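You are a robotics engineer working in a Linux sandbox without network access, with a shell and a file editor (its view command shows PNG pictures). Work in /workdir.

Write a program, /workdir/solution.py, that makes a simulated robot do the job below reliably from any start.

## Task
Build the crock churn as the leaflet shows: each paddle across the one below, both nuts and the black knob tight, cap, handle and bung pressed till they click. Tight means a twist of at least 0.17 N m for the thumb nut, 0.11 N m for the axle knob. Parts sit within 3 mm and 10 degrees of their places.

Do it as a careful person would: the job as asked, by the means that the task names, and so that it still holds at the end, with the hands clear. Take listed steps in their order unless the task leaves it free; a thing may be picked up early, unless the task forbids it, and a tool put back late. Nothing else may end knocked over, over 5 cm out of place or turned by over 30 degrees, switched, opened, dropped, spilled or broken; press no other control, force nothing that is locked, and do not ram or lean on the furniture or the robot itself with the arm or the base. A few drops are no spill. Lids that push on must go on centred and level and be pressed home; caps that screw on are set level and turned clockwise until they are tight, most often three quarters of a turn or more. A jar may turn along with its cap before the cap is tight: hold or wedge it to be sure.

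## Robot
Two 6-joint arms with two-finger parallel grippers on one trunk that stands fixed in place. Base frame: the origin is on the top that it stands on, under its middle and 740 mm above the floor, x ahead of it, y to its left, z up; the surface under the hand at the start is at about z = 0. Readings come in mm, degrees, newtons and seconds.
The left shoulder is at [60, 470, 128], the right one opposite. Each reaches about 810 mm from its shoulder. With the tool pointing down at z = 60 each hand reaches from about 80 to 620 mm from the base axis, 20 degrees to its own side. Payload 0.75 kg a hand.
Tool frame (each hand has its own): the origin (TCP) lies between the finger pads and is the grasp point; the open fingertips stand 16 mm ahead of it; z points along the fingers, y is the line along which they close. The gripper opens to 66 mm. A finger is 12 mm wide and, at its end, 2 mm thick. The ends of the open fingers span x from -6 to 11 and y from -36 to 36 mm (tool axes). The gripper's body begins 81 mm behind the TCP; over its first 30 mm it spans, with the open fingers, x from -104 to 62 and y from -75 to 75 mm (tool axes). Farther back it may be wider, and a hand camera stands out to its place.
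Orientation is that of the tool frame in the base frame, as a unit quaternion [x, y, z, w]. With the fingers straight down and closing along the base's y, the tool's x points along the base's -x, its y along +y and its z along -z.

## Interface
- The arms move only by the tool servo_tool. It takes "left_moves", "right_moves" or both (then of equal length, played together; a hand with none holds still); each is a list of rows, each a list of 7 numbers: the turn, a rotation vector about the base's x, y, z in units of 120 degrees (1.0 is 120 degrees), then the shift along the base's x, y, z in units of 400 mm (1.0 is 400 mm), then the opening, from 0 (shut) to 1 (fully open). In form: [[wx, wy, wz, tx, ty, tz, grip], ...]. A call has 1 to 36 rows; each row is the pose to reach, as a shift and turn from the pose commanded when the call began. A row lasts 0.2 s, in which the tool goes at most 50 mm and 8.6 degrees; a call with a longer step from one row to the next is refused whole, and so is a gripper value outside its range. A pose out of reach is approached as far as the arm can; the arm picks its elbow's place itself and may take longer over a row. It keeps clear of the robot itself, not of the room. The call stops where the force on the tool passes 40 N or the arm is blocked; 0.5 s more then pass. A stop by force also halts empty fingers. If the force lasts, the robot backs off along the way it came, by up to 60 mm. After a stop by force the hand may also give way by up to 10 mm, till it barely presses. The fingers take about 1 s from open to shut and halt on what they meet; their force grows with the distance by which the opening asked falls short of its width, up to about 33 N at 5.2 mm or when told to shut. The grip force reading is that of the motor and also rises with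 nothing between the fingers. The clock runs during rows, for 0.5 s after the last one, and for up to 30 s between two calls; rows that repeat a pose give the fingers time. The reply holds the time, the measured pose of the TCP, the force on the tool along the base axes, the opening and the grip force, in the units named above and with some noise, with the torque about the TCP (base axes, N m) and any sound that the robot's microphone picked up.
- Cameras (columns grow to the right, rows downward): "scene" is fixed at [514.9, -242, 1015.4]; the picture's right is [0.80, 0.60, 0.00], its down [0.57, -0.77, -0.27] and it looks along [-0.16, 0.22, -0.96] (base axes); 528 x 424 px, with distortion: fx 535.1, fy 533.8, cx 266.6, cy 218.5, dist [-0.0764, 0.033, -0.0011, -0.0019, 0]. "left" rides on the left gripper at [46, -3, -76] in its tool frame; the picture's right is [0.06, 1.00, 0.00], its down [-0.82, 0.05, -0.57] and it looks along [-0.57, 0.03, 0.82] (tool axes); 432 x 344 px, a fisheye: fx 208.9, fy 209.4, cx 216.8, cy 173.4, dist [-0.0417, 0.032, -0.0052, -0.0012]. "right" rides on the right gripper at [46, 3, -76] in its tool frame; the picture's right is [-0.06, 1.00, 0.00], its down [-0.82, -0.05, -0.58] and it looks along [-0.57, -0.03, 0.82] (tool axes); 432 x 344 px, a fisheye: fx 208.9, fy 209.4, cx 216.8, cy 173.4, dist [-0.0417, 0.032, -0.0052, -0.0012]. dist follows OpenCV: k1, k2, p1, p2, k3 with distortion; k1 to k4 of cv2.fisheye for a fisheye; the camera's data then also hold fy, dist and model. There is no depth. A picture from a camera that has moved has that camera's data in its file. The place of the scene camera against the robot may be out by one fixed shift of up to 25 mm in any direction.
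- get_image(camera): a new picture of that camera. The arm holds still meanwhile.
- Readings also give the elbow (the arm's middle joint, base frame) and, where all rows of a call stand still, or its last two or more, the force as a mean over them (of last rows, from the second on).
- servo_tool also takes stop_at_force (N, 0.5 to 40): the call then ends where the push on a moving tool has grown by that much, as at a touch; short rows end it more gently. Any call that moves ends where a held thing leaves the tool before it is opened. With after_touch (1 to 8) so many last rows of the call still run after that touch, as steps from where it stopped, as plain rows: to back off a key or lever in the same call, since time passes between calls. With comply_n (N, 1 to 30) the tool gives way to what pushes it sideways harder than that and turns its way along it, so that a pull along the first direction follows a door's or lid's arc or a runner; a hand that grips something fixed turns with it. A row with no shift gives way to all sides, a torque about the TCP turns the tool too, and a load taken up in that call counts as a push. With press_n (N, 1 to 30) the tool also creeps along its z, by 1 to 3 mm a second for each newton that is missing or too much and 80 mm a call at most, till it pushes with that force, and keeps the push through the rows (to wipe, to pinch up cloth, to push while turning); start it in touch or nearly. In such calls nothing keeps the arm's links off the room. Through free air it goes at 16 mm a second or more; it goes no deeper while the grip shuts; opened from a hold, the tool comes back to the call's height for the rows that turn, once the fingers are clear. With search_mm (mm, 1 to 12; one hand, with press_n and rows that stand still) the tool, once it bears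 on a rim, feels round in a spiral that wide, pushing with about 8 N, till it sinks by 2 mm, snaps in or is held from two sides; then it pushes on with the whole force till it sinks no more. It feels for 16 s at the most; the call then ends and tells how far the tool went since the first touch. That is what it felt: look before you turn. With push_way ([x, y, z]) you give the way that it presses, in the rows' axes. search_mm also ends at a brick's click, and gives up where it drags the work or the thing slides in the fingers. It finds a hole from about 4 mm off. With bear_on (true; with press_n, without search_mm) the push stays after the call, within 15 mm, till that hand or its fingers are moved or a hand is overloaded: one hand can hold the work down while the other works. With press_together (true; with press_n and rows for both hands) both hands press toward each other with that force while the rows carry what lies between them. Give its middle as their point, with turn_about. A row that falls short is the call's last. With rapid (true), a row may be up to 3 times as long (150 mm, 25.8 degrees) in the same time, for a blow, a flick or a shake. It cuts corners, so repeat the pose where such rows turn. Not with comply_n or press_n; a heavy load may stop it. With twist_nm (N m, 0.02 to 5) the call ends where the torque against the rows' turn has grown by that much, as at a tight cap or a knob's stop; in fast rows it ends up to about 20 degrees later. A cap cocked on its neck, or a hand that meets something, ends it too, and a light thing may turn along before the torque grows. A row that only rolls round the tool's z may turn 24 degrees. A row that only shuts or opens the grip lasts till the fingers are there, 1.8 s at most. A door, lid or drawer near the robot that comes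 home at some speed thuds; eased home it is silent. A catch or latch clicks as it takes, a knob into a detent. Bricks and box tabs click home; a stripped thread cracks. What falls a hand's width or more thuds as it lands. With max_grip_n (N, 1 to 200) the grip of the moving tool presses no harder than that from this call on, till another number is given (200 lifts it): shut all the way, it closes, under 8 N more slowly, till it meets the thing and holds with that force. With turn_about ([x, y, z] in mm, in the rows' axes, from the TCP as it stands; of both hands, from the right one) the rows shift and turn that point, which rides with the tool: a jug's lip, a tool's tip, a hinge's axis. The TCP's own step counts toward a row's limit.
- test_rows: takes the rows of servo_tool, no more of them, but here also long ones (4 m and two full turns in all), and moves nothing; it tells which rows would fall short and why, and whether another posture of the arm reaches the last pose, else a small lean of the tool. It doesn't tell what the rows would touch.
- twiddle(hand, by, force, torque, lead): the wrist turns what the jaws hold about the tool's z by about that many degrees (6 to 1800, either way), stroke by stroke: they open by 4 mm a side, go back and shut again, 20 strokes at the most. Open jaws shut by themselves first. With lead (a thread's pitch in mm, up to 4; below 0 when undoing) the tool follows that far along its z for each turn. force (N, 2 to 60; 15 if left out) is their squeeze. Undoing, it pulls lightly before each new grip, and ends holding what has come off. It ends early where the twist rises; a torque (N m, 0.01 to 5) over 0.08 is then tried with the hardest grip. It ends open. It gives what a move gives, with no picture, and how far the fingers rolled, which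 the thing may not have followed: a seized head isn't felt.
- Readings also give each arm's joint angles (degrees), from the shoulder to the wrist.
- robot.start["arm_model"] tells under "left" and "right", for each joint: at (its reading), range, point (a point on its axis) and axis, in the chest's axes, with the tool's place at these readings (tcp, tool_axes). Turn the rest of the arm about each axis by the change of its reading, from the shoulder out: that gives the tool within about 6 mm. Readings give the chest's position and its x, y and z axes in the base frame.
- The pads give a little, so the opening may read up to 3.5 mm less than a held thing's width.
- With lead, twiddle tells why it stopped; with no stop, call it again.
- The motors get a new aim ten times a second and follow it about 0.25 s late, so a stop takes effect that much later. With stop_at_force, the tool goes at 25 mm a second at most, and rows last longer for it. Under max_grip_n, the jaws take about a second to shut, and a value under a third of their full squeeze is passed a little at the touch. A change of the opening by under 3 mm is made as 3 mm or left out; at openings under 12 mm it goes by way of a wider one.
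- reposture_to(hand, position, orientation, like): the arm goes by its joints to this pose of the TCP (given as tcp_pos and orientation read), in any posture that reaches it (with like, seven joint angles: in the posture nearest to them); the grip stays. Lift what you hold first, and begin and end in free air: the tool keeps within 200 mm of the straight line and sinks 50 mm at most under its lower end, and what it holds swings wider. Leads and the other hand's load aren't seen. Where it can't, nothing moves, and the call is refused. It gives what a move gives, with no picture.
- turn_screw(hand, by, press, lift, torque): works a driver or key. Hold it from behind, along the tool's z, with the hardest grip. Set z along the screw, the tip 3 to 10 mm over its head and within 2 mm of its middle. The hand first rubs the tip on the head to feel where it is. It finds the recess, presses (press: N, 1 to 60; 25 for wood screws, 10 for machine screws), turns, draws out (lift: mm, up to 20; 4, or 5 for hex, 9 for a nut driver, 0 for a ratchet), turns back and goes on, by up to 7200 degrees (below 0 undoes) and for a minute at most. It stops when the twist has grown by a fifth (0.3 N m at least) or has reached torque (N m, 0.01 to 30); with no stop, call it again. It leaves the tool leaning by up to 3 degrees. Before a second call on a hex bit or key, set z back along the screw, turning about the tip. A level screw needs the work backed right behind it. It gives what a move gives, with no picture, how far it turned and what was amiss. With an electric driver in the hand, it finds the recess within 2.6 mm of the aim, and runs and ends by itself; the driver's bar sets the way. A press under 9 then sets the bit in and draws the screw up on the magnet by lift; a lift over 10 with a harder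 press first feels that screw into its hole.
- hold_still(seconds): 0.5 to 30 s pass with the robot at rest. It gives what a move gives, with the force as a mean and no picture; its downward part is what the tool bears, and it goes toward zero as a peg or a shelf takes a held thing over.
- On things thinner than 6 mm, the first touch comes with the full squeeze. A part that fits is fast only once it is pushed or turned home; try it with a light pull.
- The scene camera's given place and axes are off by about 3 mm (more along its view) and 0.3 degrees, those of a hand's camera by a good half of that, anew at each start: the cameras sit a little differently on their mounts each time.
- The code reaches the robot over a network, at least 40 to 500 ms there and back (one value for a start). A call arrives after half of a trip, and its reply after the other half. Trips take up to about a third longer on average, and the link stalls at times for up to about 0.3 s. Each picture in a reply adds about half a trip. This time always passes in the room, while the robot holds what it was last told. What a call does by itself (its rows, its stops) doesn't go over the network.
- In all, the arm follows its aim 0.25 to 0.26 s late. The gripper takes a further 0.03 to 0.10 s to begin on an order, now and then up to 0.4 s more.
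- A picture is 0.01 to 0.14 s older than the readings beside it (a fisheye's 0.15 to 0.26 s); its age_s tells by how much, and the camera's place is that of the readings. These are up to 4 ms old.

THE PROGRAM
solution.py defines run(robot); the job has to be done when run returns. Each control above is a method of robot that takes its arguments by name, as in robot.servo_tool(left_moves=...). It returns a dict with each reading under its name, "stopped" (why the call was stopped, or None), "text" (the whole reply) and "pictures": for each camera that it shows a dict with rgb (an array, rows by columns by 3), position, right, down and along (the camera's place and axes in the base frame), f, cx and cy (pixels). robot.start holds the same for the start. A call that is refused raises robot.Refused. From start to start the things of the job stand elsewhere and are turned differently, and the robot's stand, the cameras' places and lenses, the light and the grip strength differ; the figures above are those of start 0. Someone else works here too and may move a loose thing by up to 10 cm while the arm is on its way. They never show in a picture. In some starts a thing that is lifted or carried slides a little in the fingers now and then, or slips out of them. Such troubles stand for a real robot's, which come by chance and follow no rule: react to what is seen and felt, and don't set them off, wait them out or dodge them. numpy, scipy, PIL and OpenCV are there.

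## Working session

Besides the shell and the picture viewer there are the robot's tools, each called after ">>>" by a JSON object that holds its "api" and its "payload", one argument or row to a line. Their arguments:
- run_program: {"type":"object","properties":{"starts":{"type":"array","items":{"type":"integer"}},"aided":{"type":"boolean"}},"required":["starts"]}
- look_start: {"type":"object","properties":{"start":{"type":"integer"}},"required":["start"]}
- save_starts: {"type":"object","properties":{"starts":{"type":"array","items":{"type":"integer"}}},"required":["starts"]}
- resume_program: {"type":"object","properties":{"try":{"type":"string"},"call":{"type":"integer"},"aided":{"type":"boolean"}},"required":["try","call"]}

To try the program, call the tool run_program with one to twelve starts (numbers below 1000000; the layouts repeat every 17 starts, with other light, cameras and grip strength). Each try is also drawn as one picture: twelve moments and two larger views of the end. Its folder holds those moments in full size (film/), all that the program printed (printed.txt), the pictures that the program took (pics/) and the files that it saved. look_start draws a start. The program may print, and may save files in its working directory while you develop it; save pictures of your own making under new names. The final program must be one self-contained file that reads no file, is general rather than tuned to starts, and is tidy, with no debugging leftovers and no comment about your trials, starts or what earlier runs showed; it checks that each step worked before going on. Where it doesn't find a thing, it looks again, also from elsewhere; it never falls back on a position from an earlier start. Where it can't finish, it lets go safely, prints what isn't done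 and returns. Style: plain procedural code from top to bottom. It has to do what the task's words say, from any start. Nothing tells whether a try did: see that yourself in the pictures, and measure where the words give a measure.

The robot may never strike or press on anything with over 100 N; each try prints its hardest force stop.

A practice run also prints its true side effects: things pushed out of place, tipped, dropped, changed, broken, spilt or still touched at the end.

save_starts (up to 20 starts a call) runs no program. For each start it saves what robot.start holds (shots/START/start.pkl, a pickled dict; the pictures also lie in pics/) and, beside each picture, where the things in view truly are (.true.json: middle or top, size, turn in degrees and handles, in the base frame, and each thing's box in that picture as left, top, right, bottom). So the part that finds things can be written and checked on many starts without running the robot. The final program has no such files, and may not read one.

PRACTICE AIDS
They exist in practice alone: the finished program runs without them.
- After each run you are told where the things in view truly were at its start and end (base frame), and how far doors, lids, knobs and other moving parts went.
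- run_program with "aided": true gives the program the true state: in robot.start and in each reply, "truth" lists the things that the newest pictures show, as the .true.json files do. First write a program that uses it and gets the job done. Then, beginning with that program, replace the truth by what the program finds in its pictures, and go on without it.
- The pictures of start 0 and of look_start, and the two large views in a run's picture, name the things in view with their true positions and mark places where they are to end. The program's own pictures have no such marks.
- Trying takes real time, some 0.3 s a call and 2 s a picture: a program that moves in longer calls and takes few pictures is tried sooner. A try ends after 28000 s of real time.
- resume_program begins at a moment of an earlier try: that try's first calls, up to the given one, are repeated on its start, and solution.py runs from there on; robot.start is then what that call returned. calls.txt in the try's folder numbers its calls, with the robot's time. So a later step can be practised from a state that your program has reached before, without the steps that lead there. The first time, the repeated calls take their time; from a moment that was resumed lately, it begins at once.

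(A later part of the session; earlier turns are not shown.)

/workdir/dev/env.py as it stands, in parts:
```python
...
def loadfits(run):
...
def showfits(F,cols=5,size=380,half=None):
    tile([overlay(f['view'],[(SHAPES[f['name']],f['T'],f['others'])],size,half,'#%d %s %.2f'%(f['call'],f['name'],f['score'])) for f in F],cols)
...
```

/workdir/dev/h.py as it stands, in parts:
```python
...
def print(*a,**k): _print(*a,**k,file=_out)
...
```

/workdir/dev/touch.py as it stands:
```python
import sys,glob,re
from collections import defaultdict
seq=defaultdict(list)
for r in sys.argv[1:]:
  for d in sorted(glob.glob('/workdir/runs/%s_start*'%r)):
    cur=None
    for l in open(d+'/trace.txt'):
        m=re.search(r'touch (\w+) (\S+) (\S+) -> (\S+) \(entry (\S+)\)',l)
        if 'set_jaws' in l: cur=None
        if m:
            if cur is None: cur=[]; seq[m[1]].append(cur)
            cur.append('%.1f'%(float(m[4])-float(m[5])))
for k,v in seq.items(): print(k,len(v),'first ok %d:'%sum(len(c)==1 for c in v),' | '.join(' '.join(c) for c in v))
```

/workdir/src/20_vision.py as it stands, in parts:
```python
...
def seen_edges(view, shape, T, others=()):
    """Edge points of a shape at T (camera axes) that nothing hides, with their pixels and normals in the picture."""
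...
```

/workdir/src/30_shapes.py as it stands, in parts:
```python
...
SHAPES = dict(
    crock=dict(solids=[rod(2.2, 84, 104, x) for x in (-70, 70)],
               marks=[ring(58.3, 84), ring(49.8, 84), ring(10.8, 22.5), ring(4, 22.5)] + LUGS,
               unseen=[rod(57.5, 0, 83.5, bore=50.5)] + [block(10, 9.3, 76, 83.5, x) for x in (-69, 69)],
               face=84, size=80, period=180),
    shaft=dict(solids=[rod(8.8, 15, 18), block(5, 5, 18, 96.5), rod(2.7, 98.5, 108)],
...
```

```bash
cd /workdir && ./show 030_start200 440 640 200
```

```text
 440.2 #235 dip h 0.0 at 0.6 err 0.65 -0.39 -> tool [143.6 -142.1 18.5 | tilt -0.0 -0.6 yaw -15.0] Fz 1 
 441.4 #236 set_jaws 0.0 -> 22.9 
 443.4 #237 go left miss [-0.2  1.7  1. ] F [-1.0, 0.7, -3.3] [144.7 -141.2 30.5 | tilt 0.1 -0.6 yaw 179.8] 
 443.4 #238 see_held nut 0.74 [ 1.78  0.01 19.38] rot [  0.1  -0.3 165.1] gap 22.9
 446.4 #239 travel left miss [-0.5 -0.1 -1.2]
 446.4 #240 see_held nut 0.77 [ 1.91  0.06 19.18] rot [  0.4  -0.4 165.1] gap 22.9
 448.5 #241 go left miss [-1.9  0.7  1.5] F [0.4, 2.5, 0.9] [195.8 60.9 5.5 | tilt 0.2 -0.0 yaw 163.9] 
 450.4 #242 go left miss [ 0.7 -0.5  1.5] F [-1.0, 6.4, -0.6] [198.5 59.7 -1.4 | tilt -0.2 0.0 yaw 163.7] 
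 451.4 #243 set_jaws 38.5 -> 38.8 
 453.6 #244 go left miss [-1.4  1.3  0.6] F [0.9, -3.8, -2.4]  
 453.6 #244 plan_way nut right cost 35 
 459.2 #246 travel left miss [-3.  -1.7  4.6]
 466.0 #248 travel right miss [-1.  -0.  -9.7]
 466.0 #249 see_lying nut True 0.85 [197.3 62.9 0.0 | tilt 0.0 0.0 yaw 163.7]
 469.5 #251 dip h 15.0 at 15.6 err 1.73 0.59 -> tool [200.0 60.6 33.7 | tilt 0.7 -1.2 yaw 148.7] Fz 0 
 469.5 #251 settle askew [-0.1  0.1 -0. ]
 469.5 #252 see_lying nut True 0.85 [196.8 62.8 0.0 | tilt 0.0 0.0 yaw 163.7]
 469.5 #252 settle askew [-0.2  0.   0. ]
 471.9 #253 dip h 0.0 at 0.1 err -0.60 0.18 -> tool [199.5 61.3 18.1 | tilt 0.2 -0.2 yaw 148.8] Fz -0 
 473.0 #254 set_jaws 0.0 -> 22.9 
TROUBLE the nut slipped out of the fingers @ 475.1 #255 put_in/fetch/take_up/go/follow/send/send ['stopped in row 7 (right hand): the held thing left the tool; the commanded pose is now the measured o
Trouble with the nut: the nut slipped out of the fingers.
 475.9 #256 set_jaws 0.0 -> 0.0 
 478.3 #257 go right miss [ 2.5 -2.8 10.3] F [1.3, 5.4, -0.9]  
 483.6 #260 travel right miss [ 1.3 -0.7  1. ]
 483.6 #260 travel right miss [ 1.3 -0.7  1. ]
 483.6 #261 see_landmark 0.78 [319.5 -55.2 136.5   8.7]
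 483.6 #261 see_built nut 0.27 [-73.2 1.9 94.9 | tilt -0.0 0.0 yaw 0.1]
 483.6 #261 see_built nut 0.29 [-73.2 1.9 99.9 | tilt -0.0 0.0 yaw 0.1]
 483.6 #261 see_built nut 0.27 [-73.2 1.9 104.9 | tilt -0.0 0.0 yaw 0.1]
 483.6 #261 look_at_seat 0.29 [-73.2 1.9 99.9 | tilt -0.0 0.0 yaw 0.1]
 488.5 #263 travel right miss [-3.7  2.4  4.2]
 488.5 #264 see_landmark 0.88 [318.8 -55.1 136.6   8.8]
 491.9 #265 travel right miss [ 0.5 -3.6 -6.8]
 494.0 #267 travel right miss [ 0.5  0.6 -3. ]
 496.7 #269 travel right miss [-0.9  2.5  4.4]
 499.0 #271 travel right miss [ 2.1 -1.7 -3.1]
 501.9 #273 travel right miss [ 0.7 -3.  -2.3]
 507.5 #276 travel right miss [-1.9 -0.5  3.9]
 511.8 #278 travel left miss [-3.  -1.6 -4.9]
 514.9 #280 travel left miss [ 1.4 -0.1  1.1]
 517.4 #282 travel left miss [-1.4 -0.1  1.5]
 517.4 #283 survey cpu 69 wheel 0.76 [271, 27, 0, 1] knob 0.78 [270, -143, 0, 180] handle 0.76 [330, -143, 0, 180] nut 0.74 [206, -143, 0, 180] nut 0.73 [197, 63, 0, 180] cap 0.70 [207, -72, 0, 180] p
 517.4 #283 recover lying finished False
 517.4 #283 plan_way nut right cost 34 
 527.1 #284 travel left miss [ 0.8 -0.1 -2. ]
 533.8 #286 travel right miss [ 0.4 -2.4 -4.6]
 533.8 #287 see_lying nut True 0.76 [195.5 65.7 0.0 | tilt 0.0 0.0 yaw 179.6]
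 537.2 #289 dip h 15.0 at 11.9 err 0.21 -0.24 -> tool [198.7 62.5 29.9 | tilt 0.6 -0.9 yaw 149.5] Fz 2 
 537.2 #289 settle askew [ 0.1 -0.2 -0. ]
 537.2 #290 see_lying nut True 0.82 [195.4 66.0 0.0 | tilt 0.0 0.0 yaw 179.6]
 537.2 #290 settle askew [ 0.2 -0.3 -0. ]
 539.3 #291 dip h 0.0 at -1.3 err 0.36 1.06 -> tool [197.6 66.0 16.7 | tilt -0.3 0.8 yaw 149.8] Fz 1 
 540.5 #292 set_jaws 0.0 -> 22.0 
 542.6 #293 go right miss [-1.5  1.7 -3.1] F [-0.1, -0.3, -2.8] [194.4 67.4 28.2 | tilt 0.2 0.4 yaw 179.7] 
 542.6 #294 see_held nut 0.80 [ 1.53 -0.23 17.81] rot [ -1.5  -1.1 -29.7] gap 22.0
 547.2 #295 travel right miss [-0.2 -1.3 -1.7]
 547.2 #296 see_held nut 0.69 [ 1.56 -0.18 17.91] rot [ -0.8  -1.1 -29.8] gap 22.0
 547.2 #296 see_landmark 0.81 [318.3 -55.9 136.5   8.7]
 547.2 #296 see_built crock 0.63 [-3.1 2.1 -0.1 | tilt -0.0 0.0 yaw -0.5]
 551.2 #298 dip h 8.0 at 6.0 err 1.13 0.47 -> [-72.7 3.7 109.9 | tilt -0.2 -0.1 yaw 119.5] Fz 1 
 551.2 #298 settle askew [ 0.  -0.5 -0. ]
 551.2 #299 see_held nut 0.78 [ 1.58 -0.19 17.93] rot [ -0.8  -1.2 -29.8] gap 22.0
 551.2 #299 see_landmark 0.81 [318.4 -55.9 136.5   9. ]
 551.2 #299 see_built crock 0.59 [-3.2 2.1 -0.1 | tilt -0.0 0.0 yaw -0.4]
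 551.2 #299 settle askew [-0.2 -0.5 -0. ]
 553.8 #300 dip h -7.0 at -0.1 err -0.69 0.09 -> [-73.2 2.0 103.8 | tilt 0.2 -0.4 yaw 119.5] Fz 3 
 553.8 #300 touch nut 0 0 -> 8.9 (entry 9.0)
 555.7 #301 dip h 10.0 at 12.3 err -1.05 0.17 -> [-73.1 1.4 116.2 | tilt 0.1 1.3 yaw 119.5] Fz 2 
 555.7 #302 see_held nut 0.78 [ 1.62 -0.2  17.79] rot [ -0.9  -1.2 -29.8] gap 22.0
 555.7 #302 see_landmark 0.81 [318.5 -55.9 136.6   9.1]
 555.7 #302 see_built crock 0.59 [-3.0 2.0 -0.1 | tilt -0.0 0.0 yaw -0.5]
 555.7 #302 settle askew [-0.2 -0.3 -0. ]
 558.7 #303 dip h -7.0 at -0.0 err 0.55 0.27 -> [-72.8 3.1 103.9 | tilt 0.1 -0.5 yaw 119.5] Fz 8 
 558.7 #303 touch nut 0 0 -> 9.0 (entry 9.0)
 560.9 #304 dip h 10.0 at 8.1 err 0.37 -0.06 -> [-73.1 2.8 112.0 | tilt 0.1 0.7 yaw 119.5] Fz 0 
 560.9 #305 see_held nut 0.78 [ 1.64 -0.21 17.67] rot [ -0.9  -1.3 -29.7] gap 22.0
 560.9 #305 see_landmark 0.84 [318.  -56.4 136.6   9.1]
 560.9 #305 see_built crock 0.57 [-3.1 1.3 -0.0 | tilt -0.0 -0.0 yaw -1.2]
 560.9 #305 settle askew [-0.3 -0.4 -0. ]
 563.6 #306 dip h -7.0 at 0.4 err 0.18 0.14 -> [-73.0 4.1 104.3 | tilt 0.2 -0.9 yaw 118.9] Fz 6 
 563.6 #306 touch nut 1.1 0 -> 9.4 (entry 9.0)
 565.6 #307 dip h 10.0 at 9.3 err -0.50 -0.27 -> [-73.4 2.1 113.2 | tilt 0.2 0.8 yaw 118.9] Fz -1 
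 565.6 #308 see_held nut 0.76 [ 1.6  -0.24 17.72] rot [ -1.2  -1.4 -29.7] gap 22.0
 565.6 #308 see_landmark 0.81 [318.3 -56.1 136.6   9.1]
 565.6 #308 see_built crock 0.56 [-3.1 1.2 -0.0 | tilt -0.0 -0.0 yaw -1.3]
 565.6 #308 settle askew [-0.3 -0.  -0. ]
 568.4 #309 dip h -7.0 at -0.0 err 0.53 0.09 -> [-73.1 2.2 103.9 | tilt 0.2 0.1 yaw 118.8] Fz 2 
 568.4 #309 touch nut -1.1 0 -> 9.0 (entry 9.0)
 570.5 #310 dip h 10.0 at 9.3 err 0.34 0.09 -> [-73.1 3.0 113.3 | tilt 0.3 1.0 yaw 118.8] Fz -2 
 570.5 #311 see_held nut 0.77 [ 1.57 -0.26 17.58] rot [ -1.5  -1.5 -29.7] gap 22.0
 570.5 #311 see_landmark 0.82 [317.8 -56.4 136.6   9.1]
 570.5 #311 see_built crock 0.59 [-4.1 1.9 -0.0 | tilt -0.0 -0.0 yaw -1.6]
 570.5 #311 settle askew [-0.7 -0.2 -0. ]
 573.4 #312 dip h -7.0 at 0.2 err 0.29 0.03 -> [-73.0 4.2 104.1 | tilt 0.4 -0.5 yaw 118.2] Fz 2 
 573.4 #312 touch nut 0 1.1 -> 9.2 (entry 9.0)
 575.3 #313 dip h 10.0 at 11.7 err -0.27 0.52 -> [-73.6 3.4 115.6 | tilt 0.4 1.2 yaw 118.3] Fz 1 
 575.3 #314 see_held nut 0.73 [ 1.53 -0.26 17.67] rot [ -1.5  -1.6 -29.7] gap 22.0
 575.3 #314 see_landmark 0.80 [318.6 -55.9 136.7   9.1]
 575.3 #314 see_built crock 0.57 [-4.3 1.8 -0.1 | tilt -0.0 -0.0 yaw -1.5]
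 575.3 #314 settle askew [-0.9  0.1 -0. ]
 578.3 #315 dip h -7.0 at -2.7 err 1.34 -1.42 -> [-76.9 5.0 101.2 | tilt 1.4 -0.6 yaw 118.3] Fz 1 
 578.3 #315 touch nut 0 -1.1 -> 6.3 (entry 9.0)
 579.3 #316 set_jaws 37.5 -> 37.2 
 580.7 #317 roll by -81 roll -73.1 Tz -0.11 gap 37.2 gf 0.0 tool [-76.1 2.9 116.3 | tilt 0.2 2.0 yaw 168.3] 
 582.0 #318 roll by -81 roll -154.0 Tz -0.07 gap 36.9 gf 0.0 tool [-75.7 5.6 111.4 | tilt 0.2 2.5 yaw -110.7] 
 582.0 #319 see_landmark 0.77 [316.8 -56.2 137.9   9.1]
 582.0 #319 see_built nut 0.23 [-74.4 3.6 101.2 | tilt -0.0 -0.0 yaw -1.5]
TROUBLE the nut is not on its thread @ 582.0 #319 put_in/screw_home/straddle []
Trouble with the nut: the nut is not on its thread.
 583.1 #320 set_jaws 36.9 -> 37.2 
 585.5 #321 go right miss [ 0.  -0.1  1.2] F [1.7, 1.9, -0.5]  
 590.3 #323 travel right miss [0.4 0.3 1.9]
 590.3 #324 see_landmark 0.78 [318.6 -55.2 136.6   9.1]
 590.3 #324 see_built nut 0.75 [-78.6 7.2 97.1 | tilt -8.0 4.2 yaw 118.1]
 590.3 #324 see_built nut 0.77 [-78.9 7.2 98.3 | tilt -8.1 4.7 yaw 118.2]
 590.3 #324 see_built nut 0.25 [-74.4 3.6 104.9 | tilt -0.0 -0.0 yaw 118.5]
 590.3 #324 look_at_seat 0.77 [-78.9 7.2 98.3 | tilt -8.1 4.7 yaw 118.2]
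 590.3 #324 recover built finished False
 597.5 #326 travel right miss [-1.9  0.4  0.2]
 598.8 #327 roll by -86 roll 17.8 Tz -0.09 gap 36.9 gf 0.1 tool [-81.7 10.7 157.4 | tilt 8.1 -4.7 yaw 72.2] 
 600.2 #328 roll by -86 roll -68.1 Tz -0.03 gap 36.9 gf 0.0 tool [-82.1 9.4 158.5 | tilt 8.1 -4.8 yaw 158.4] 
 601.6 #329 roll by -86 roll -153.7 Tz -0.04 gap 36.9 gf 0.1 tool [-82.4 10.5 156.4 | tilt 8.0 -4.7 yaw -116.1] 
 601.6 #330 see_landmark 0.82 [317.  -56.7 138.2   9.2]
 601.6 #330 see_built nut 0.42 [-79.7 6.8 97.8 | tilt -0.9 0.0 yaw -1.5]
 603.2 #331 go right miss [ 0.5 -0.4  0.1] F [4.4, 4.8, -1.1]  
 607.2 #333 dip h 10.0 at 11.4 err 0.25 0.26 -> tool [-78.9 8.9 125.2 | tilt 0.1 -1.4 yaw -117.6] Fz -3 
 607.2 #333 settle askew [-0.1  0.  -0. ]
 609.2 #334 dip h 0.0 at -1.6 err 0.39 -0.11 -> tool [-78.6 8.6 112.3 | tilt 0.1 0.0 yaw -117.9] Fz -0 
 614.8 #335 set_jaws 0.0 -> 26.4 
 616.6 #336 roll by 76 roll -72.4 Tz 0.15 gap 24.2 gf 9.4 tool [-74.9 9.7 112.8 | tilt 0.2 0.5 yaw 166.3] 
 617.6 #337 set_jaws 37.5 -> 37.2 
 619.0 #338 roll by -83 roll -154.2 Tz -0.11 gap 37.2 gf 0.1 tool [-74.9 6.2 112.9 | tilt 0.2 -0.3 yaw -111.9] 
 619.0 #339 see_landmark 0.81 [318.7 -56.6 138.5   9.1]
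 619.0 #339 see_built nut 0.41 [-74.4 3.6 97.8 | tilt -0.0 -0.0 yaw -1.5]
 621.4 #340 dip h 7.0 at 6.8 err 0.45 -4.07 -> tool [-70.0 4.2 120.6 | tilt 1.2 -2.5 yaw -112.0] Fz 2 
 623.0 #341 dip h 0.0 at -0.0 err 0.51 -2.29 -> tool [-71.6 4.8 113.8 | tilt 0.9 -1.5 yaw -112.1] Fz 3 
 624.6 #342 set_jaws 0.0 -> 5.0 
 625.4 #343 roll by 11 roll -144.0 Tz 0.19 gap 5.3 gf 33.1 tool [-67.9 5.0 114.0 | tilt 1.2 -1.5 yaw -122.3] 
 626.5 #344 set_jaws 37.5 -> 37.2 
 627.3 #345 roll by -12 roll -154.6 Tz -0.10 gap 37.2 gf 0.2 tool [-71.0 6.6 113.9 | tilt 0.7 -1.1 yaw -111.9] 
 627.3 #346 see_landmark 0.78 [319.2 -56.9 138.2   9. ]
 627.3 #346 see_built nut 0.22 [-74.4 3.6 97.8 | tilt -0.0 -0.0 yaw -1.5]
TROUBLE the nut is not on its thread @ 627.3 #346 put_in/screw_home/straddle []
Trouble with the nut: the nut is not on its thread.
 628.4 #347 set_jaws 37.2 -> 37.2 
 630.7 #348 go right miss [-1.1 -1.3  1.7] F [0.6, 3.2, -0.7]  
 639.0 #351 travel right miss [-2.9 -1.1  5.2]
```

```bash
cd /workdir && ./show 030_start200 355 432 200; cat dev/env.py | head -80
```

```text
 355.1 #185 go right miss [-0.   0.9  1.8] F [3.8, 0.4, -2.5]  
 355.1 #185 plan_way paddle right cost 35 
 359.5 #186 travel right miss [-0.5 -1.3  0.1]
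 359.5 #187 see_lying paddle True 0.85 [-287.5 26.0 22.0 | tilt 0.0 0.0 yaw -92.1]
 363.2 #189 dip h 15.4 at 14.5 err -1.44 0.29 -> tool [-288.6 20.1 54.6 | tilt -1.1 -1.7 yaw 80.5] Fz -0 
 363.2 #189 settle askew [-0.5 -0.2  0. ]
 363.2 #190 see_lying paddle True 0.66 [-287.3 27.0 22.0 | tilt 0.0 0.0 yaw -92.1]
 363.2 #190 settle askew [-0.5 -0.5  0. ]
 365.6 #191 dip h 0.0 at -0.8 err -0.02 -0.79 -> tool [-288.4 24.7 39.2 | tilt -0.4 0.7 yaw 80.4] Fz 0 
 366.8 #192 set_jaws 0.0 -> 22.3 
 368.9 #193 go right miss [ 1.8 -0.8  1.2] F [-2.5, -0.9, -3.0] [-285.4 25.9 54.0 | tilt -0.6 1.0 yaw -92.0] 
 368.9 #194 see_held paddle 0.64 [ 2.37  0.01 16.68] rot [ -0.9   0.8 172.5] gap 22.3
 372.3 #195 travel right miss [-0.1  0.   1.5]
 372.3 #196 see_held paddle 0.68 [ 3.27 -0.06 18.09] rot [ -0.1   0.3 169.7] gap 22.3
 372.3 #196 see_landmark 0.74 [318.3 -55.7 136.3   8.9]
 372.3 #196 see_built shaft 0.50 [-0.6 0.8 7.7 | tilt 0.9 -0.6 yaw -178.4]
 376.4 #198 dip h 18.0 at 16.5 err -0.06 0.14 -> [1.1 -0.4 122.2 | tilt 0.6 1.1 yaw -88.4] Fz 1 
 376.4 #198 settle askew [-0.2 -0.1  0. ]
 376.4 #199 see_held paddle 0.66 [ 2.9   0.01 18.25] rot [ -0.8   0.5 169.7] gap 22.3
 376.4 #199 see_landmark 0.68 [318.3 -55.7 136.3   8.7]
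 376.4 #199 see_built shaft 0.42 [-0.6 0.8 7.7 | tilt 0.9 -0.6 yaw -178.4]
 376.4 #199 settle askew [-0.1  0.5 -0. ]
 379.6 #200 dip h -7.0 at -5.8 err 0.76 -0.63 -> [0.4 0.8 99.9 | tilt 1.1 -0.9 yaw -88.4] Fz 0 
 379.6 #200 touch paddle 0 0 -> 33.7 (entry 39.5)
 382.6 #201 go right miss [ 0.6 -2.   3.6] F [3.9, 7.0, 6.8] [0.9 -1.4 66.8 | tilt 1.1 -0.3 yaw -88.2] 
 383.6 #202 set_jaws 32.0 -> 32.5 
 386.1 #203 go right miss [-0.  -0.  -0.5] F [-0.1, 0.6, -2.2]  
 387.9 #204 travel right miss [-0.6  1.1 -1.3]
 387.9 #205 see_landmark 0.84 [318.4 -55.9 136.4   8.7]
 387.9 #205 see_built paddle 0.74 [-0.5 -0.1 65.7 | tilt 0.5 -0.4 yaw -88.5]
 387.9 #205 check paddle None TRUTH 
----- 5 plate
 387.9 #205 plan_way plate right cost 35 
 392.1 #206 travel right miss [ 0.3 -0.5  1.6]
 392.1 #207 see_lying plate True 0.77 [-240.1 30.0 12.0 | tilt 0.0 0.0 yaw 0.1]
 395.9 #209 dip h 14.4 at 16.1 err 0.75 -0.77 -> tool [-242.4 -9.9 56.1 | tilt -0.6 -1.7 yaw 45.2] Fz 0 
 395.9 #209 settle askew [ 0.1  0.3 -0. ]
 395.9 #210 see_lying plate True 0.73 [-240.3 30.2 12.0 | tilt 0.0 0.0 yaw -0.2]
 395.9 #210 settle askew [-0.   0.4  0. ]
 398.2 #211 dip h 0.0 at -0.2 err -1.10 0.94 -> tool [-242.2 -10.0 39.9 | tilt -0.4 -0.6 yaw 44.9] Fz 0 
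 399.4 #212 set_jaws 0.0 -> 24.8 
 401.4 #213 go right miss [ 1.5  0.1 -3.5] F [2.2, 2.2, -4.1] [-237.7 31.4 39.2 | tilt -0.6 -0.9 yaw -0.3] 
 401.4 #214 see_held plate 0.74 [ 28.42 -26.17  27.49] rot [ 0.6  0.1 45.2] gap 24.8
 405.2 #215 travel right miss [ 0.4  3.7 -0.7]
 405.2 #216 see_held plate 0.73 [ 28.44 -26.23  27.47] rot [ 0.6  0.1 45.2] gap 24.8
 405.2 #216 see_landmark 0.00 [318.2 -55.7 136.4   8.7]
 409.1 #218 dip h 20.0 at 21.8 err -0.17 -0.67 -> [-0.6 0.3 126.3 | tilt -0.7 3.3 yaw -0.1] Fz -2 
 409.1 #218 settle askew [ 0.9  0.4 -0. ]
 409.1 #219 see_held plate 0.73 [ 28.42 -26.22  27.53] rot [ 0.6  0.2 45.2] gap 24.8
 409.1 #219 see_landmark 0.00 [318.2 -55.7 136.4   8.7]
 409.1 #219 settle askew [ 0.9  0.4 -0. ]
 413.0 #220 dip h -7.0 at -2.1 err 0.25 -0.08 -> [0.1 0.3 102.4 | tilt -0.4 0.5 yaw 0.1] Fz -4 
 414.9 #221 dip h -11.0 at -6.1 err 0.19 -0.16 -> [-0.0 0.4 98.4 | tilt -0.2 0.3 yaw -0.1] Fz -3 
 414.9 #221 touch plate 0 0 -> 13.9 (entry 20.0)
 417.1 #222 go right miss [-0.2 -0.3  2.7] F [6.2, 8.7, 2.7] [-0.3 -0.1 83.9 | tilt -0.3 0.7 yaw -0.0] 
 418.1 #223 set_jaws 34.0 -> 33.8 
 420.5 #224 go right miss [0.  1.9 5.1] F [-4.8, -7.5, -3.0]  
 422.8 #225 travel right miss [ 0.7 -0.8  4.9]
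 422.8 #226 see_landmark 0.78 [318.3 -56.1 136.5   8.8]
 422.8 #226 see_built crock 0.68 [-3.1 2.0 -0.0 | tilt -0.0 0.0 yaw 0.1]
 422.8 #226 see_built shaft 0.61 [0.0 -0.0 8.0 | tilt 0.4 -0.1 yaw 1.5]
 422.8 #226 check plate None TRUTH 
----- 6 nut
 422.8 #226 plan_way nut left cost 56 relay gap 46
 429.6 #228 travel right miss [-3.5  1.4  4.4]
import pickle,glob,sys,json,time
for _f in sorted(glob.glob('/workdir/src/*.py')): exec(compile(open(_f).read(),_f,'exec'))
np.set_printoptions(suppress=True,precision=2,linewidth=200)
def loadrun(run):
    L=pickle.load(open(f'/workdir/runs/{run}/log.pkl','rb')); out=[]; last=None
    for i,(n,k,o) in enumerate(L):
        if 'left_tcp_pos' in o: last=o
        if n=='get_image':
            v=as_view(o['pictures'][k['camera']]); v.update(hand=k['camera'],reply=last,truth=o.get('truth'),call=i); out.append(v)
    return L,out
def zoom(rgb,box,sc):
    x0,y0,x1,y1=box
    return cv2.resize(rgb[y0:y1,x0:x1],None,fx=sc,fy=sc,interpolation=cv2.INTER_CUBIC)[...,::-1].copy()
def overlay(v,items,size=440,half=None,label=''):
    uvs=[seen_edges(v,it[0],it[1],it[2] if len(it)>2 else ())[1] for it in items]; uv=np.vstack(uvs)
    if len(uv)==0: uv=np.array([[216.,172]])
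    c=(uv.min(0)+uv.max(0))/2; H,W=v['rgb'].shape[:2]; h=int(half or min(np.ptp(uv,axis=0).max()/2+10,H/2))
    x0=int(np.clip(c[0]-h,0,W-2*h)); y0=int(np.clip(c[1]-h,0,H-2*h)); sc=size/(2*h)
    im=zoom(v['rgb'],(x0,y0,x0+2*h,y0+2*h),sc)
    for u,col in zip(uvs,[(0,255,0),(255,0,255),(255,255,0),(0,0,255)]*9):
        for a,b in u: cv2.circle(im,(int(round((a-x0+.5)*sc-.5)),int(round((b-y0+.5)*sc-.5))),1,col,-1)
    cv2.putText(im,label,(3,14),0,.5,(0,255,255),1)
    return im
def tile(ims,cols,out='/workdir/pics/a.png'):
    H=max(i.shape[0] for i in ims); W=max(i.shape[1] for i in ims)
    ims=[cv2.copyMakeBorder(i,0,H-i.shape[0],0,W-i.shape[1],0) for i in ims]
    while len(ims)%cols: ims.append(ims[0]*0)
    cv2.imwrite(out,np.vstack([np.hstack(ims[i:i+cols]) for i in range(0,len(ims),cols)]))
def tr(truth,name): return [t for t in truth if name in t['name']]
def tpose(t): return flat(t['centre'][0],t['centre'][1],t['foot_top_z'][0],np.radians(t['yaw']))
def bundle(make,par,free,items,reaches=(2.5,2,1.5,1.2,1.2),verbose=True):
    """items: [view,T,spread,prior]; fits dims and poses"""
    global shaded
    par=dict(par); par0=dict(par); real=shaded
    for reach in reaches:
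        A=np.eye(len(free))*.3; b=np.array([par0[k]-par[k] for k in free])*.3; keep=[]
        for it in items:
            v,T,spread,prior=it
            eye=inv(T)[:3,3]; rec=[]
            def sh(s,P,e): rec.append(real(s,P,e)); return rec[-1]
            shaded=sh; E=outline(make(par),eye); shaded=lambda s,P,e: rec[0]
            uv=pixels(v,apply(T,E[:,:3])); al=pixels(v,apply(T,E[:,:3]+.1*E[:,3:]))-uv; n=al[:,::-1]*(1,-1)/(np.linalg.norm(al,axis=1)[:,None]+1e-12)
            Jp=np.column_stack([((pixels(v,apply(T,outline(make({**par,k:par[k]+1e-6}),eye)[:,:3]))-uv)*n).sum(1)/1e-6 for k in free])
            shaded=real
            J=np.column_stack([((pixels(v,apply(nudged(T,d),E[:,:3]))-uv)*n).sum(1)/1e-3 for d in np.eye(6)*1e-3])
            ok=sample(v['clear'],uv,cv2.INTER_NEAREST)>0
            off,st=nearest_edges(v,uv,n,reach); w=ok*np.clip((st-5)/25,0,1)/(1+(off/(.3*reach))**2)/.25
            K=np.diag(1/np.square(spread)); H=J.T@(J*w[:,None])+K; g=J.T@(w*off)+K@apart(T,prior); X=J.T@(Jp*w[:,None])
            A+=Jp.T@(Jp*w[:,None])-X.T@np.linalg.solve(H,X); b+=Jp.T@(w*off)-X.T@np.linalg.solve(H,g); keep.append((H,g,X))
        d=np.linalg.solve(A,b)
        for k,x in zip(free,d): par[k]+=x
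        for it,(H,g,X) in zip(items,keep): it[1]=nudged(it[1],np.linalg.solve(H,g-X@d))
    if verbose: print(' '.join('%s=%.2f(%.2f)'%(k,par[k],s) for k,s in zip(free,np.sqrt(np.diag(inv(A))))))
    return par
def loadfits(run):
    L=pickle.load(open(f'/workdir/runs/{run}/log.pkl','rb')); F=pickle.load(open(f'/workdir/runs/{run}/fits.pkl','rb')); out=[]; views={}
    for f in F:
        if not f['name'] or not f['cam']: continue
        c=f['call']
        while f['cam'] not in L[c][2].get('pictures',{}): c-=1
        if c not in views:
            v=as_view(L[c][2]['pictures'][f['cam']]); v['clear']=np.unpackbits(f['clear'])[:v['clear'].size].reshape(v['clear'].shape); v['truth']=L[c][2].get('truth'); views[c]=v
        f['view']=views[c]; f['run']=run; f['others']=[(SHAPES[n],U) for n,U in f['others'] if n]; out.append(f)
    return L,out
def showfits(F,cols=5,size=380,half=None):
    tile([overlay(f['view'],[(SHAPES[f['name']],f['T'],f['others'])],size,half,'#%d %s %.2f'%(f['call'],f['name'],f['score'])) for f in F],cols)
def tcrop(L,c,name,size=330,mm=30,k=0):
    o=L[c][2]; cam=list(o['pictures'])[0]; pic=o['pictures'][cam]; t=[t for t in o.get('truth',[]) if name in t['name']]
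    if len(t)<=k: return None
    X=apply(inv(camera_pose(pic)),t[k]['centre']); cx,cy=pixels(pic,X).round().astype(int); h=int(mm*pic['f']/norm(X))+8
    rgb=cv2.copyMakeBorder(pic['rgb'],200,200,200,200,0); x0,y0=cx-h+200,cy-h+200
    im=zoom(rgb,(x0,y0,x0+2*h,y0+2*h),size/(2*h)); cv2.putText(im,str(c),(3,14),0,.5,(0,255,255),1); return im
def checkpoints(run):
    """(state, last view) after each job"""
    import re,os
    L=pickle.load(open(f'/workdir/runs/{run}/log.pkl','rb'))
    for m in re.finditer(r'CHECKPOINT (\w+) call (\d+)',open(f'/workdir/runs/{run}/trace.txt').read()):
        n=int(m[2]); r=L[n][2]; f='/workdir/ck/%.2f_%.1f_%.1f.pkl'%(r['time_s'],r['left_tcp_pos'][0],r['right_tcp_pos'][0])
        S.clear(); S.update(pickle.load(open(f,'rb')))
        for t in S['things']: t['shape']=SHAPES[t['name']]
```

```bash
cd /workdir && cat > dev/t1.py <<'E'
exec(open('/workdir/dev/env.py').read())
L,F=loadfits('030_start200')
G=[f for f in F if f['call'] in (226,296,299,305,314) and f['name'] in ('crock',)]
print([(f['call'],f['name'],round(f['score'],2),len(seen_edges(f['view'],SHAPES[f['name']],f['T'],f['others'])[0])) for f in G])
H=[];seen=set()
for f in G:
    if f['call'] not in seen: H.append(f); seen.add(f['call'])
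showfits(H[:4],2,800,150)
E
python dev/t1.py; grep -h "see_built crock" runs/030_*/trace.txt | awk '{print}' | wc -l; for r in runs/030_*; do echo $r; grep "see_built crock" $r/trace.txt | cut -c1-90| head -4; done
```

```text
[(226, 'crock', 0.51, 14), (226, 'crock', 0.46, 14), (226, 'crock', 0.51, 14), (226, 'crock', 0.68, 19), (226, 'crock', 0.53, 14), (226, 'crock', 0.51, 14), (226, 'crock', 0.37, 14), (226, 'crock', 0.53, 14), (226, 'crock', 0.53, 14), (226, 'crock', 0.55, 19), (296, 'crock', 0.63, 23), (299, 'crock', 0.59, 19), (305, 'crock', 0.57, 14), (314, 'crock', 0.57, 21)]
99
runs/030_start200
 422.8 #226 see_built crock 0.68 [-3.1 2.0 -0.0 | tilt -0.0 0.0 yaw 0.1]
 547.2 #296 see_built crock 0.63 [-3.1 2.1 -0.1 | tilt -0.0 0.0 yaw -0.5]
 551.2 #299 see_built crock 0.59 [-3.2 2.1 -0.1 | tilt -0.0 0.0 yaw -0.4]
 555.7 #302 see_built crock 0.59 [-3.0 2.0 -0.1 | tilt -0.0 0.0 yaw -0.5]
runs/030_start207
 849.9 #388 see_built crock 0.71 [-0.9 0.9 -0.2 | tilt 0.0 0.0 yaw 0.1]
 918.5 #420 see_built crock 0.60 [-1.1 0.7 -0.2 | tilt 0.0 0.0 yaw 0.2]
 923.5 #423 see_built crock 0.52 [-1.9 -0.1 -0.2 | tilt 0.0 0.0 yaw 0.3]
1131.8 #544 see_built crock 0.00 [-1.9 -0.1 -0.2 | tilt 0.0 0.0 yaw 0.3]
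runs/030_start208
 460.7 #226 see_built crock 0.65 [-0.2 0.4 -0.0 | tilt 0.0 0.0 yaw 0.5]
 522.8 #258 see_built crock 0.52 [-0.5 0.5 -0.0 | tilt 0.0 0.0 yaw 0.5]
 527.1 #261 see_built crock 0.54 [-1.2 0.1 -0.0 | tilt -0.0 0.0 yaw 0.2]
 730.7 #399 see_built crock 0.00 [-1.2 0.1 -0.0 | tilt -0.0 0.0 yaw 0.2]
runs/030_start212
 606.4 #258 see_built crock 0.67 [-0.6 0.4 -0.0 | tilt -0.0 0.0 yaw 0.4]
 767.6 #327 see_built crock 0.53 [-0.5 0.8 -0.1 | tilt 0.0 0.0 yaw 0.3]
 773.0 #330 see_built crock 0.51 [-1.3 0.6 -0.1 | tilt 0.0 0.0 yaw 0.1]
 999.5 #450 see_built crock 0.00 [-1.3 0.6 -0.1 | tilt 0.0 0.0 yaw 0.1]
runs/030_start213
 489.2 #210 see_built crock 0.62 [0.3 -0.1 0.0 | tilt 0.0 -0.0 yaw -0.1]
 560.6 #242 see_built crock 0.54 [0.1 -0.1 -0.1 | tilt 0.0 -0.0 yaw -0.3]
 565.8 #245 see_built crock 0.44 [-0.0 -1.0 -0.1 | tilt 0.0 -0.0 yaw -0.3]
 840.2 #412 see_built crock 0.00 [-0.0 -1.0 -0.1 | tilt 0.0 -0.0 yaw -0.3]
runs/030_start215
 480.0 #227 see_built crock 0.65 [0.8 0.3 0.0 | tilt 0.0 0.0 yaw 0.3]
 544.3 #259 see_built crock 0.56 [0.2 0.2 0.0 | tilt 0.0 0.0 yaw 0.3]
 548.9 #262 see_built crock 0.43 [0.3 0.7 0.1 | tilt 0.0 0.0 yaw -0.1]
 788.9 #424 see_built crock 0.00 [0.3 0.7 0.1 | tilt 0.0 0.0 yaw -0.1]
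runs/030_start216
 559.1 #299 see_built crock 0.61 [0.4 0.4 -0.0 | tilt 0.0 0.0 yaw 0.4]
 617.8 #332 see_built crock 0.54 [0.0 0.3 -0.1 | tilt 0.0 0.0 yaw 0.3]
 621.6 #335 see_built crock 0.55 [-0.6 0.7 -0.0 | tilt 0.0 -0.0 yaw -0.2]
 808.1 #478 see_built crock 0.00 [-0.6 0.7 -0.0 | tilt 0.0 -0.0 yaw -0.2]
runs/030_start217
runs/030_start218
 415.6 #223 see_built crock 0.56 [1.0 -0.3 0.0 | tilt 0.0 -0.0 yaw -0.3]
 472.3 #255 see_built crock 0.57 [0.6 -0.5 -0.0 | tilt 0.0 -0.0 yaw -0.1]
 476.3 #258 see_built crock 0.53 [0.7 -0.7 -0.0 | tilt 0.0 -0.0 yaw -0.3]
 664.9 #403 see_built crock 0.00 [0.7 -0.7 -0.0 | tilt 0.0 -0.0 yaw -0.3]
runs/030_start219
 489.0 #238 see_built crock 0.63 [0.0 -0.1 -0.0 | tilt 0.0 -0.0 yaw -0.1]
 551.3 #270 see_built crock 0.55 [-0.1 -0.2 -0.0 | tilt 0.0 -0.0 yaw 0.2]
 555.8 #273 see_built crock 0.50 [-0.3 0.4 -0.0 | tilt 0.0 -0.0 yaw -0.2]
 744.6 #390 see_built crock 0.36 [-0.3 0.4 -0.0 | tilt 0.0 -0.0 yaw -0.2]
runs/030_start220
 471.1 #232 see_built crock 0.64 [-0.4 -0.8 -0.1 | tilt 0.0 -0.0 yaw 0.2]
 535.4 #265 see_built crock 0.62 [-1.4 -1.6 -0.1 | tilt 0.0 -0.0 yaw 0.3]
 539.5 #268 see_built crock 0.42 [-1.4 -1.6 -0.1 | tilt 0.0 -0.0 yaw 0.3]
 753.2 #417 see_built crock 0.42 [-1.4 -1.6 -0.1 | tilt 0.0 -0.0 yaw 0.3]
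runs/030_start221
 457.0 #188 see_built crock 0.61 [-1.0 -0.1 -0.1 | tilt 0.0 -0.0 yaw -0.2]
 518.9 #217 see_built crock 0.62 [-1.2 0.0 -0.1 | tilt 0.0 0.0 yaw -0.3]
 524.0 #220 see_built crock 0.42 [-1.2 0.0 -0.1 | tilt 0.0 0.0 yaw -0.3]
 808.5 #379 see_built crock 0.61 [0.7 -0.8 -0.1 | tilt 0.0 0.0 yaw -0.3]
```

View /workdir/pics/a.png

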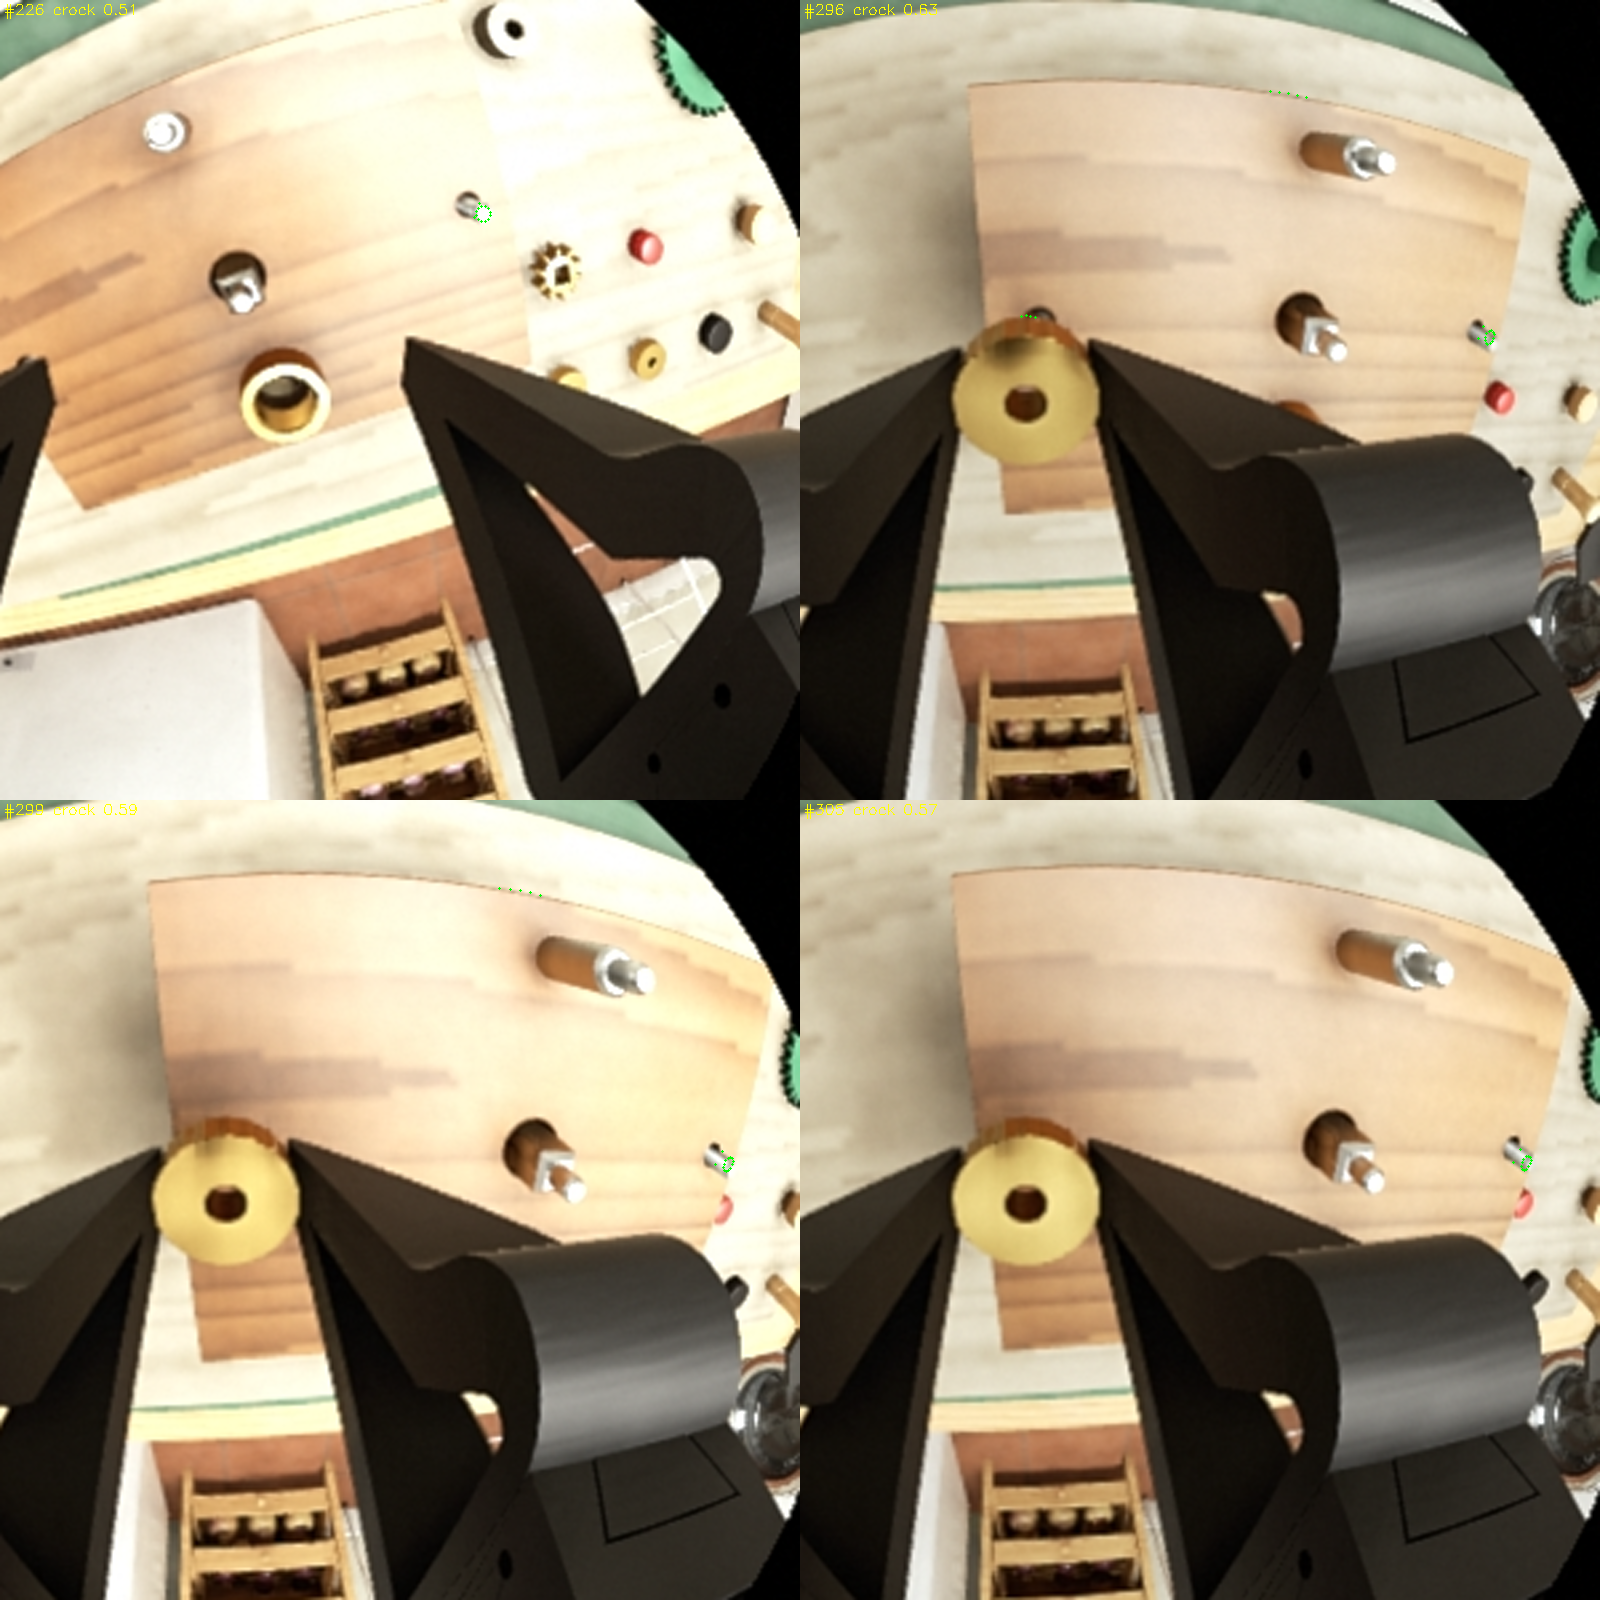

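```bash
cd /workdir && python dev/touch.py 030 2>&1 | cut -c1-200 | head -40; python dev/touch.py 029 2>&1 | cut -c1-200 | head -40
```

```text
shaft 12 first ok 11: -5.3 | -4.5 | -6.2 | -5.9 | -5.7 | -5.7 | -6.0 | -5.0 | -3.9 | -0.6 -0.6 -0.9 -6.1 | -6.4 | -7.3
paddle 50 first ok 46: -9.5 | -5.5 | -8.5 | -5.8 | -6.9 | -7.9 | -6.9 | -7.9 | -7.5 | -7.0 | -6.6 | -8.0 | -8.0 | 2.2 | -7.2 | -7.6 | -5.4 | -5.4 | -8.8 | -8.6 | -8.8 | -8.6 | -5.2 | -9.6 | -5.3 | -5.
plate 15 first ok 11: -6.1 | -0.1 -0.7 -0.6 -0.8 -0.4 -0.6 -0.9 -0.2 -0.7 | -0.9 -1.9 -0.9 -1.0 -0.8 -0.7 -0.9 -0.7 -1.4 | -0.4 -0.8 -0.9 -0.8 -0.7 -0.7 -0.7 -0.8 -1.1 | -7.3 | -4.4 | -6.8 | -4.7 | -6
nut 25 first ok 18: -0.1 0.0 0.4 0.0 0.2 -2.7 | -0.2 0.1 0.0 0.0 0.0 0.3 0.3 0.1 0.0 | 0.2 0.0 0.2 -0.1 -0.2 0.1 0.1 -0.2 -0.2 | -0.3 -0.2 -0.2 -0.1 -0.2 -0.2 -0.1 -3.0 | 8.4 -1.0 -0.3 0.1 0.0 0.4 0.4
pinion 10 first ok 10: -5.5 | -6.8 | -7.2 | -6.6 | -8.7 | -6.1 | -8.2 | -8.0 | -7.1 | -5.0
cap 10 first ok 10: -6.3 | -5.3 | -5.8 | -6.5 | -7.1 | -6.4 | -6.6 | -6.6 | -7.1 | -7.4
wheel 10 first ok 9: -6.6 | 2.8 -6.9 | -6.7 | -6.5 | -8.6 | -8.2 | -9.7 | -6.6 | -6.9 | -5.1
knob 10 first ok 8: -2.4 | -2.4 | -0.2 -2.9 | -2.8 | -2.6 | -1.8 | -2.4 | -1.7 | -2.1 | -0.2 -2.8
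handle 10 first ok 10: -7.5 | -8.9 | -7.1 | -8.3 | -5.9 | -7.9 | -8.3 | -7.7 | -5.9 | -8.0
bung 10 first ok 10: -1.8 | -0.5 | -1.4 | -2.2 | -2.8 | -1.2 | -2.3 | -1.9 | -1.9 | -1.5
shaft 12 first ok 6: 2.8 3.0 3.2 2.9 2.9 3.0 3.0 3.3 3.0 | 0.4 -0.4 -0.2 -0.5 -0.8 -5.3 | -3.5 | -6.8 | 1.3 -4.7 | -0.8 -1.1 -5.8 | -7.6 | -5.8 | -7.4 | -6.2 | 1.4 1.8 2.4 -8.0 | -1.1 -4.7
paddle 45 first ok 41: -4.1 | 8.1 7.5 -8.0 | -9.2 | -7.6 | -11.4 | -6.2 | -7.8 | -8.4 | -6.4 | 1.6 1.6 3.1 1.1 | -6.7 | 1.3 -7.4 | -6.8 | -7.9 | -7.0 | -5.6 | -6.3 | -8.1 | -6.7 | -7.7 | -5.7 | -8.0 |
plate 11 first ok 11: -4.9 | -4.8 | -6.0 | -8.0 | -6.1 | -5.1 | -3.5 | -4.5 | -6.3 | -4.4 | -7.6
nut 20 first ok 18: -3.3 | -3.7 | -3.3 | -0.7 -0.8 -0.6 -0.8 -1.0 -0.1 -3.3 | -2.8 | -4.1 | -3.4 | -2.5 | -2.8 | -3.4 | -2.9 | -3.5 | -3.3 | -3.7 | -3.1 | -2.7 | -3.1 | -3.4 | -2.8 | 0.1 0.5 2.1 1.5 0
pinion 9 first ok 8: -9.0 | -8.3 | -2.3 -1.5 -2.0 -7.3 | -4.8 | -8.9 | -5.6 | -10.0 | -10.0 | -7.4
cap 9 first ok 5: -6.9 | -6.4 | -6.4 | -1.7 -7.9 | -1.3 -1.6 -7.2 | -0.4 -0.4 -6.4 | -7.3 | -6.8 | -0.4 -4.3
wheel 9 first ok 8: -6.0 | -9.5 | -7.0 | -6.8 | -5.6 | -8.1 | 0.0 -8.1 | -5.1 | -6.6
knob 9 first ok 8: -1.2 -2.7 | -1.4 | -2.0 | -2.5 | -2.3 | -1.5 | -2.2 | -2.4 | -1.5
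handle 9 first ok 5: -5.6 | 7.8 -7.6 | 0.4 -8.1 | -0.9 -6.8 | -7.6 | 1.0 2.0 -7.0 | -6.8 | -7.1 | -6.1
bung 9 first ok 9: -1.4 | -1.7 | -1.9 | -0.3 | -2.0 | -2.0 | -1.9 | -1.7 | -1.4
```

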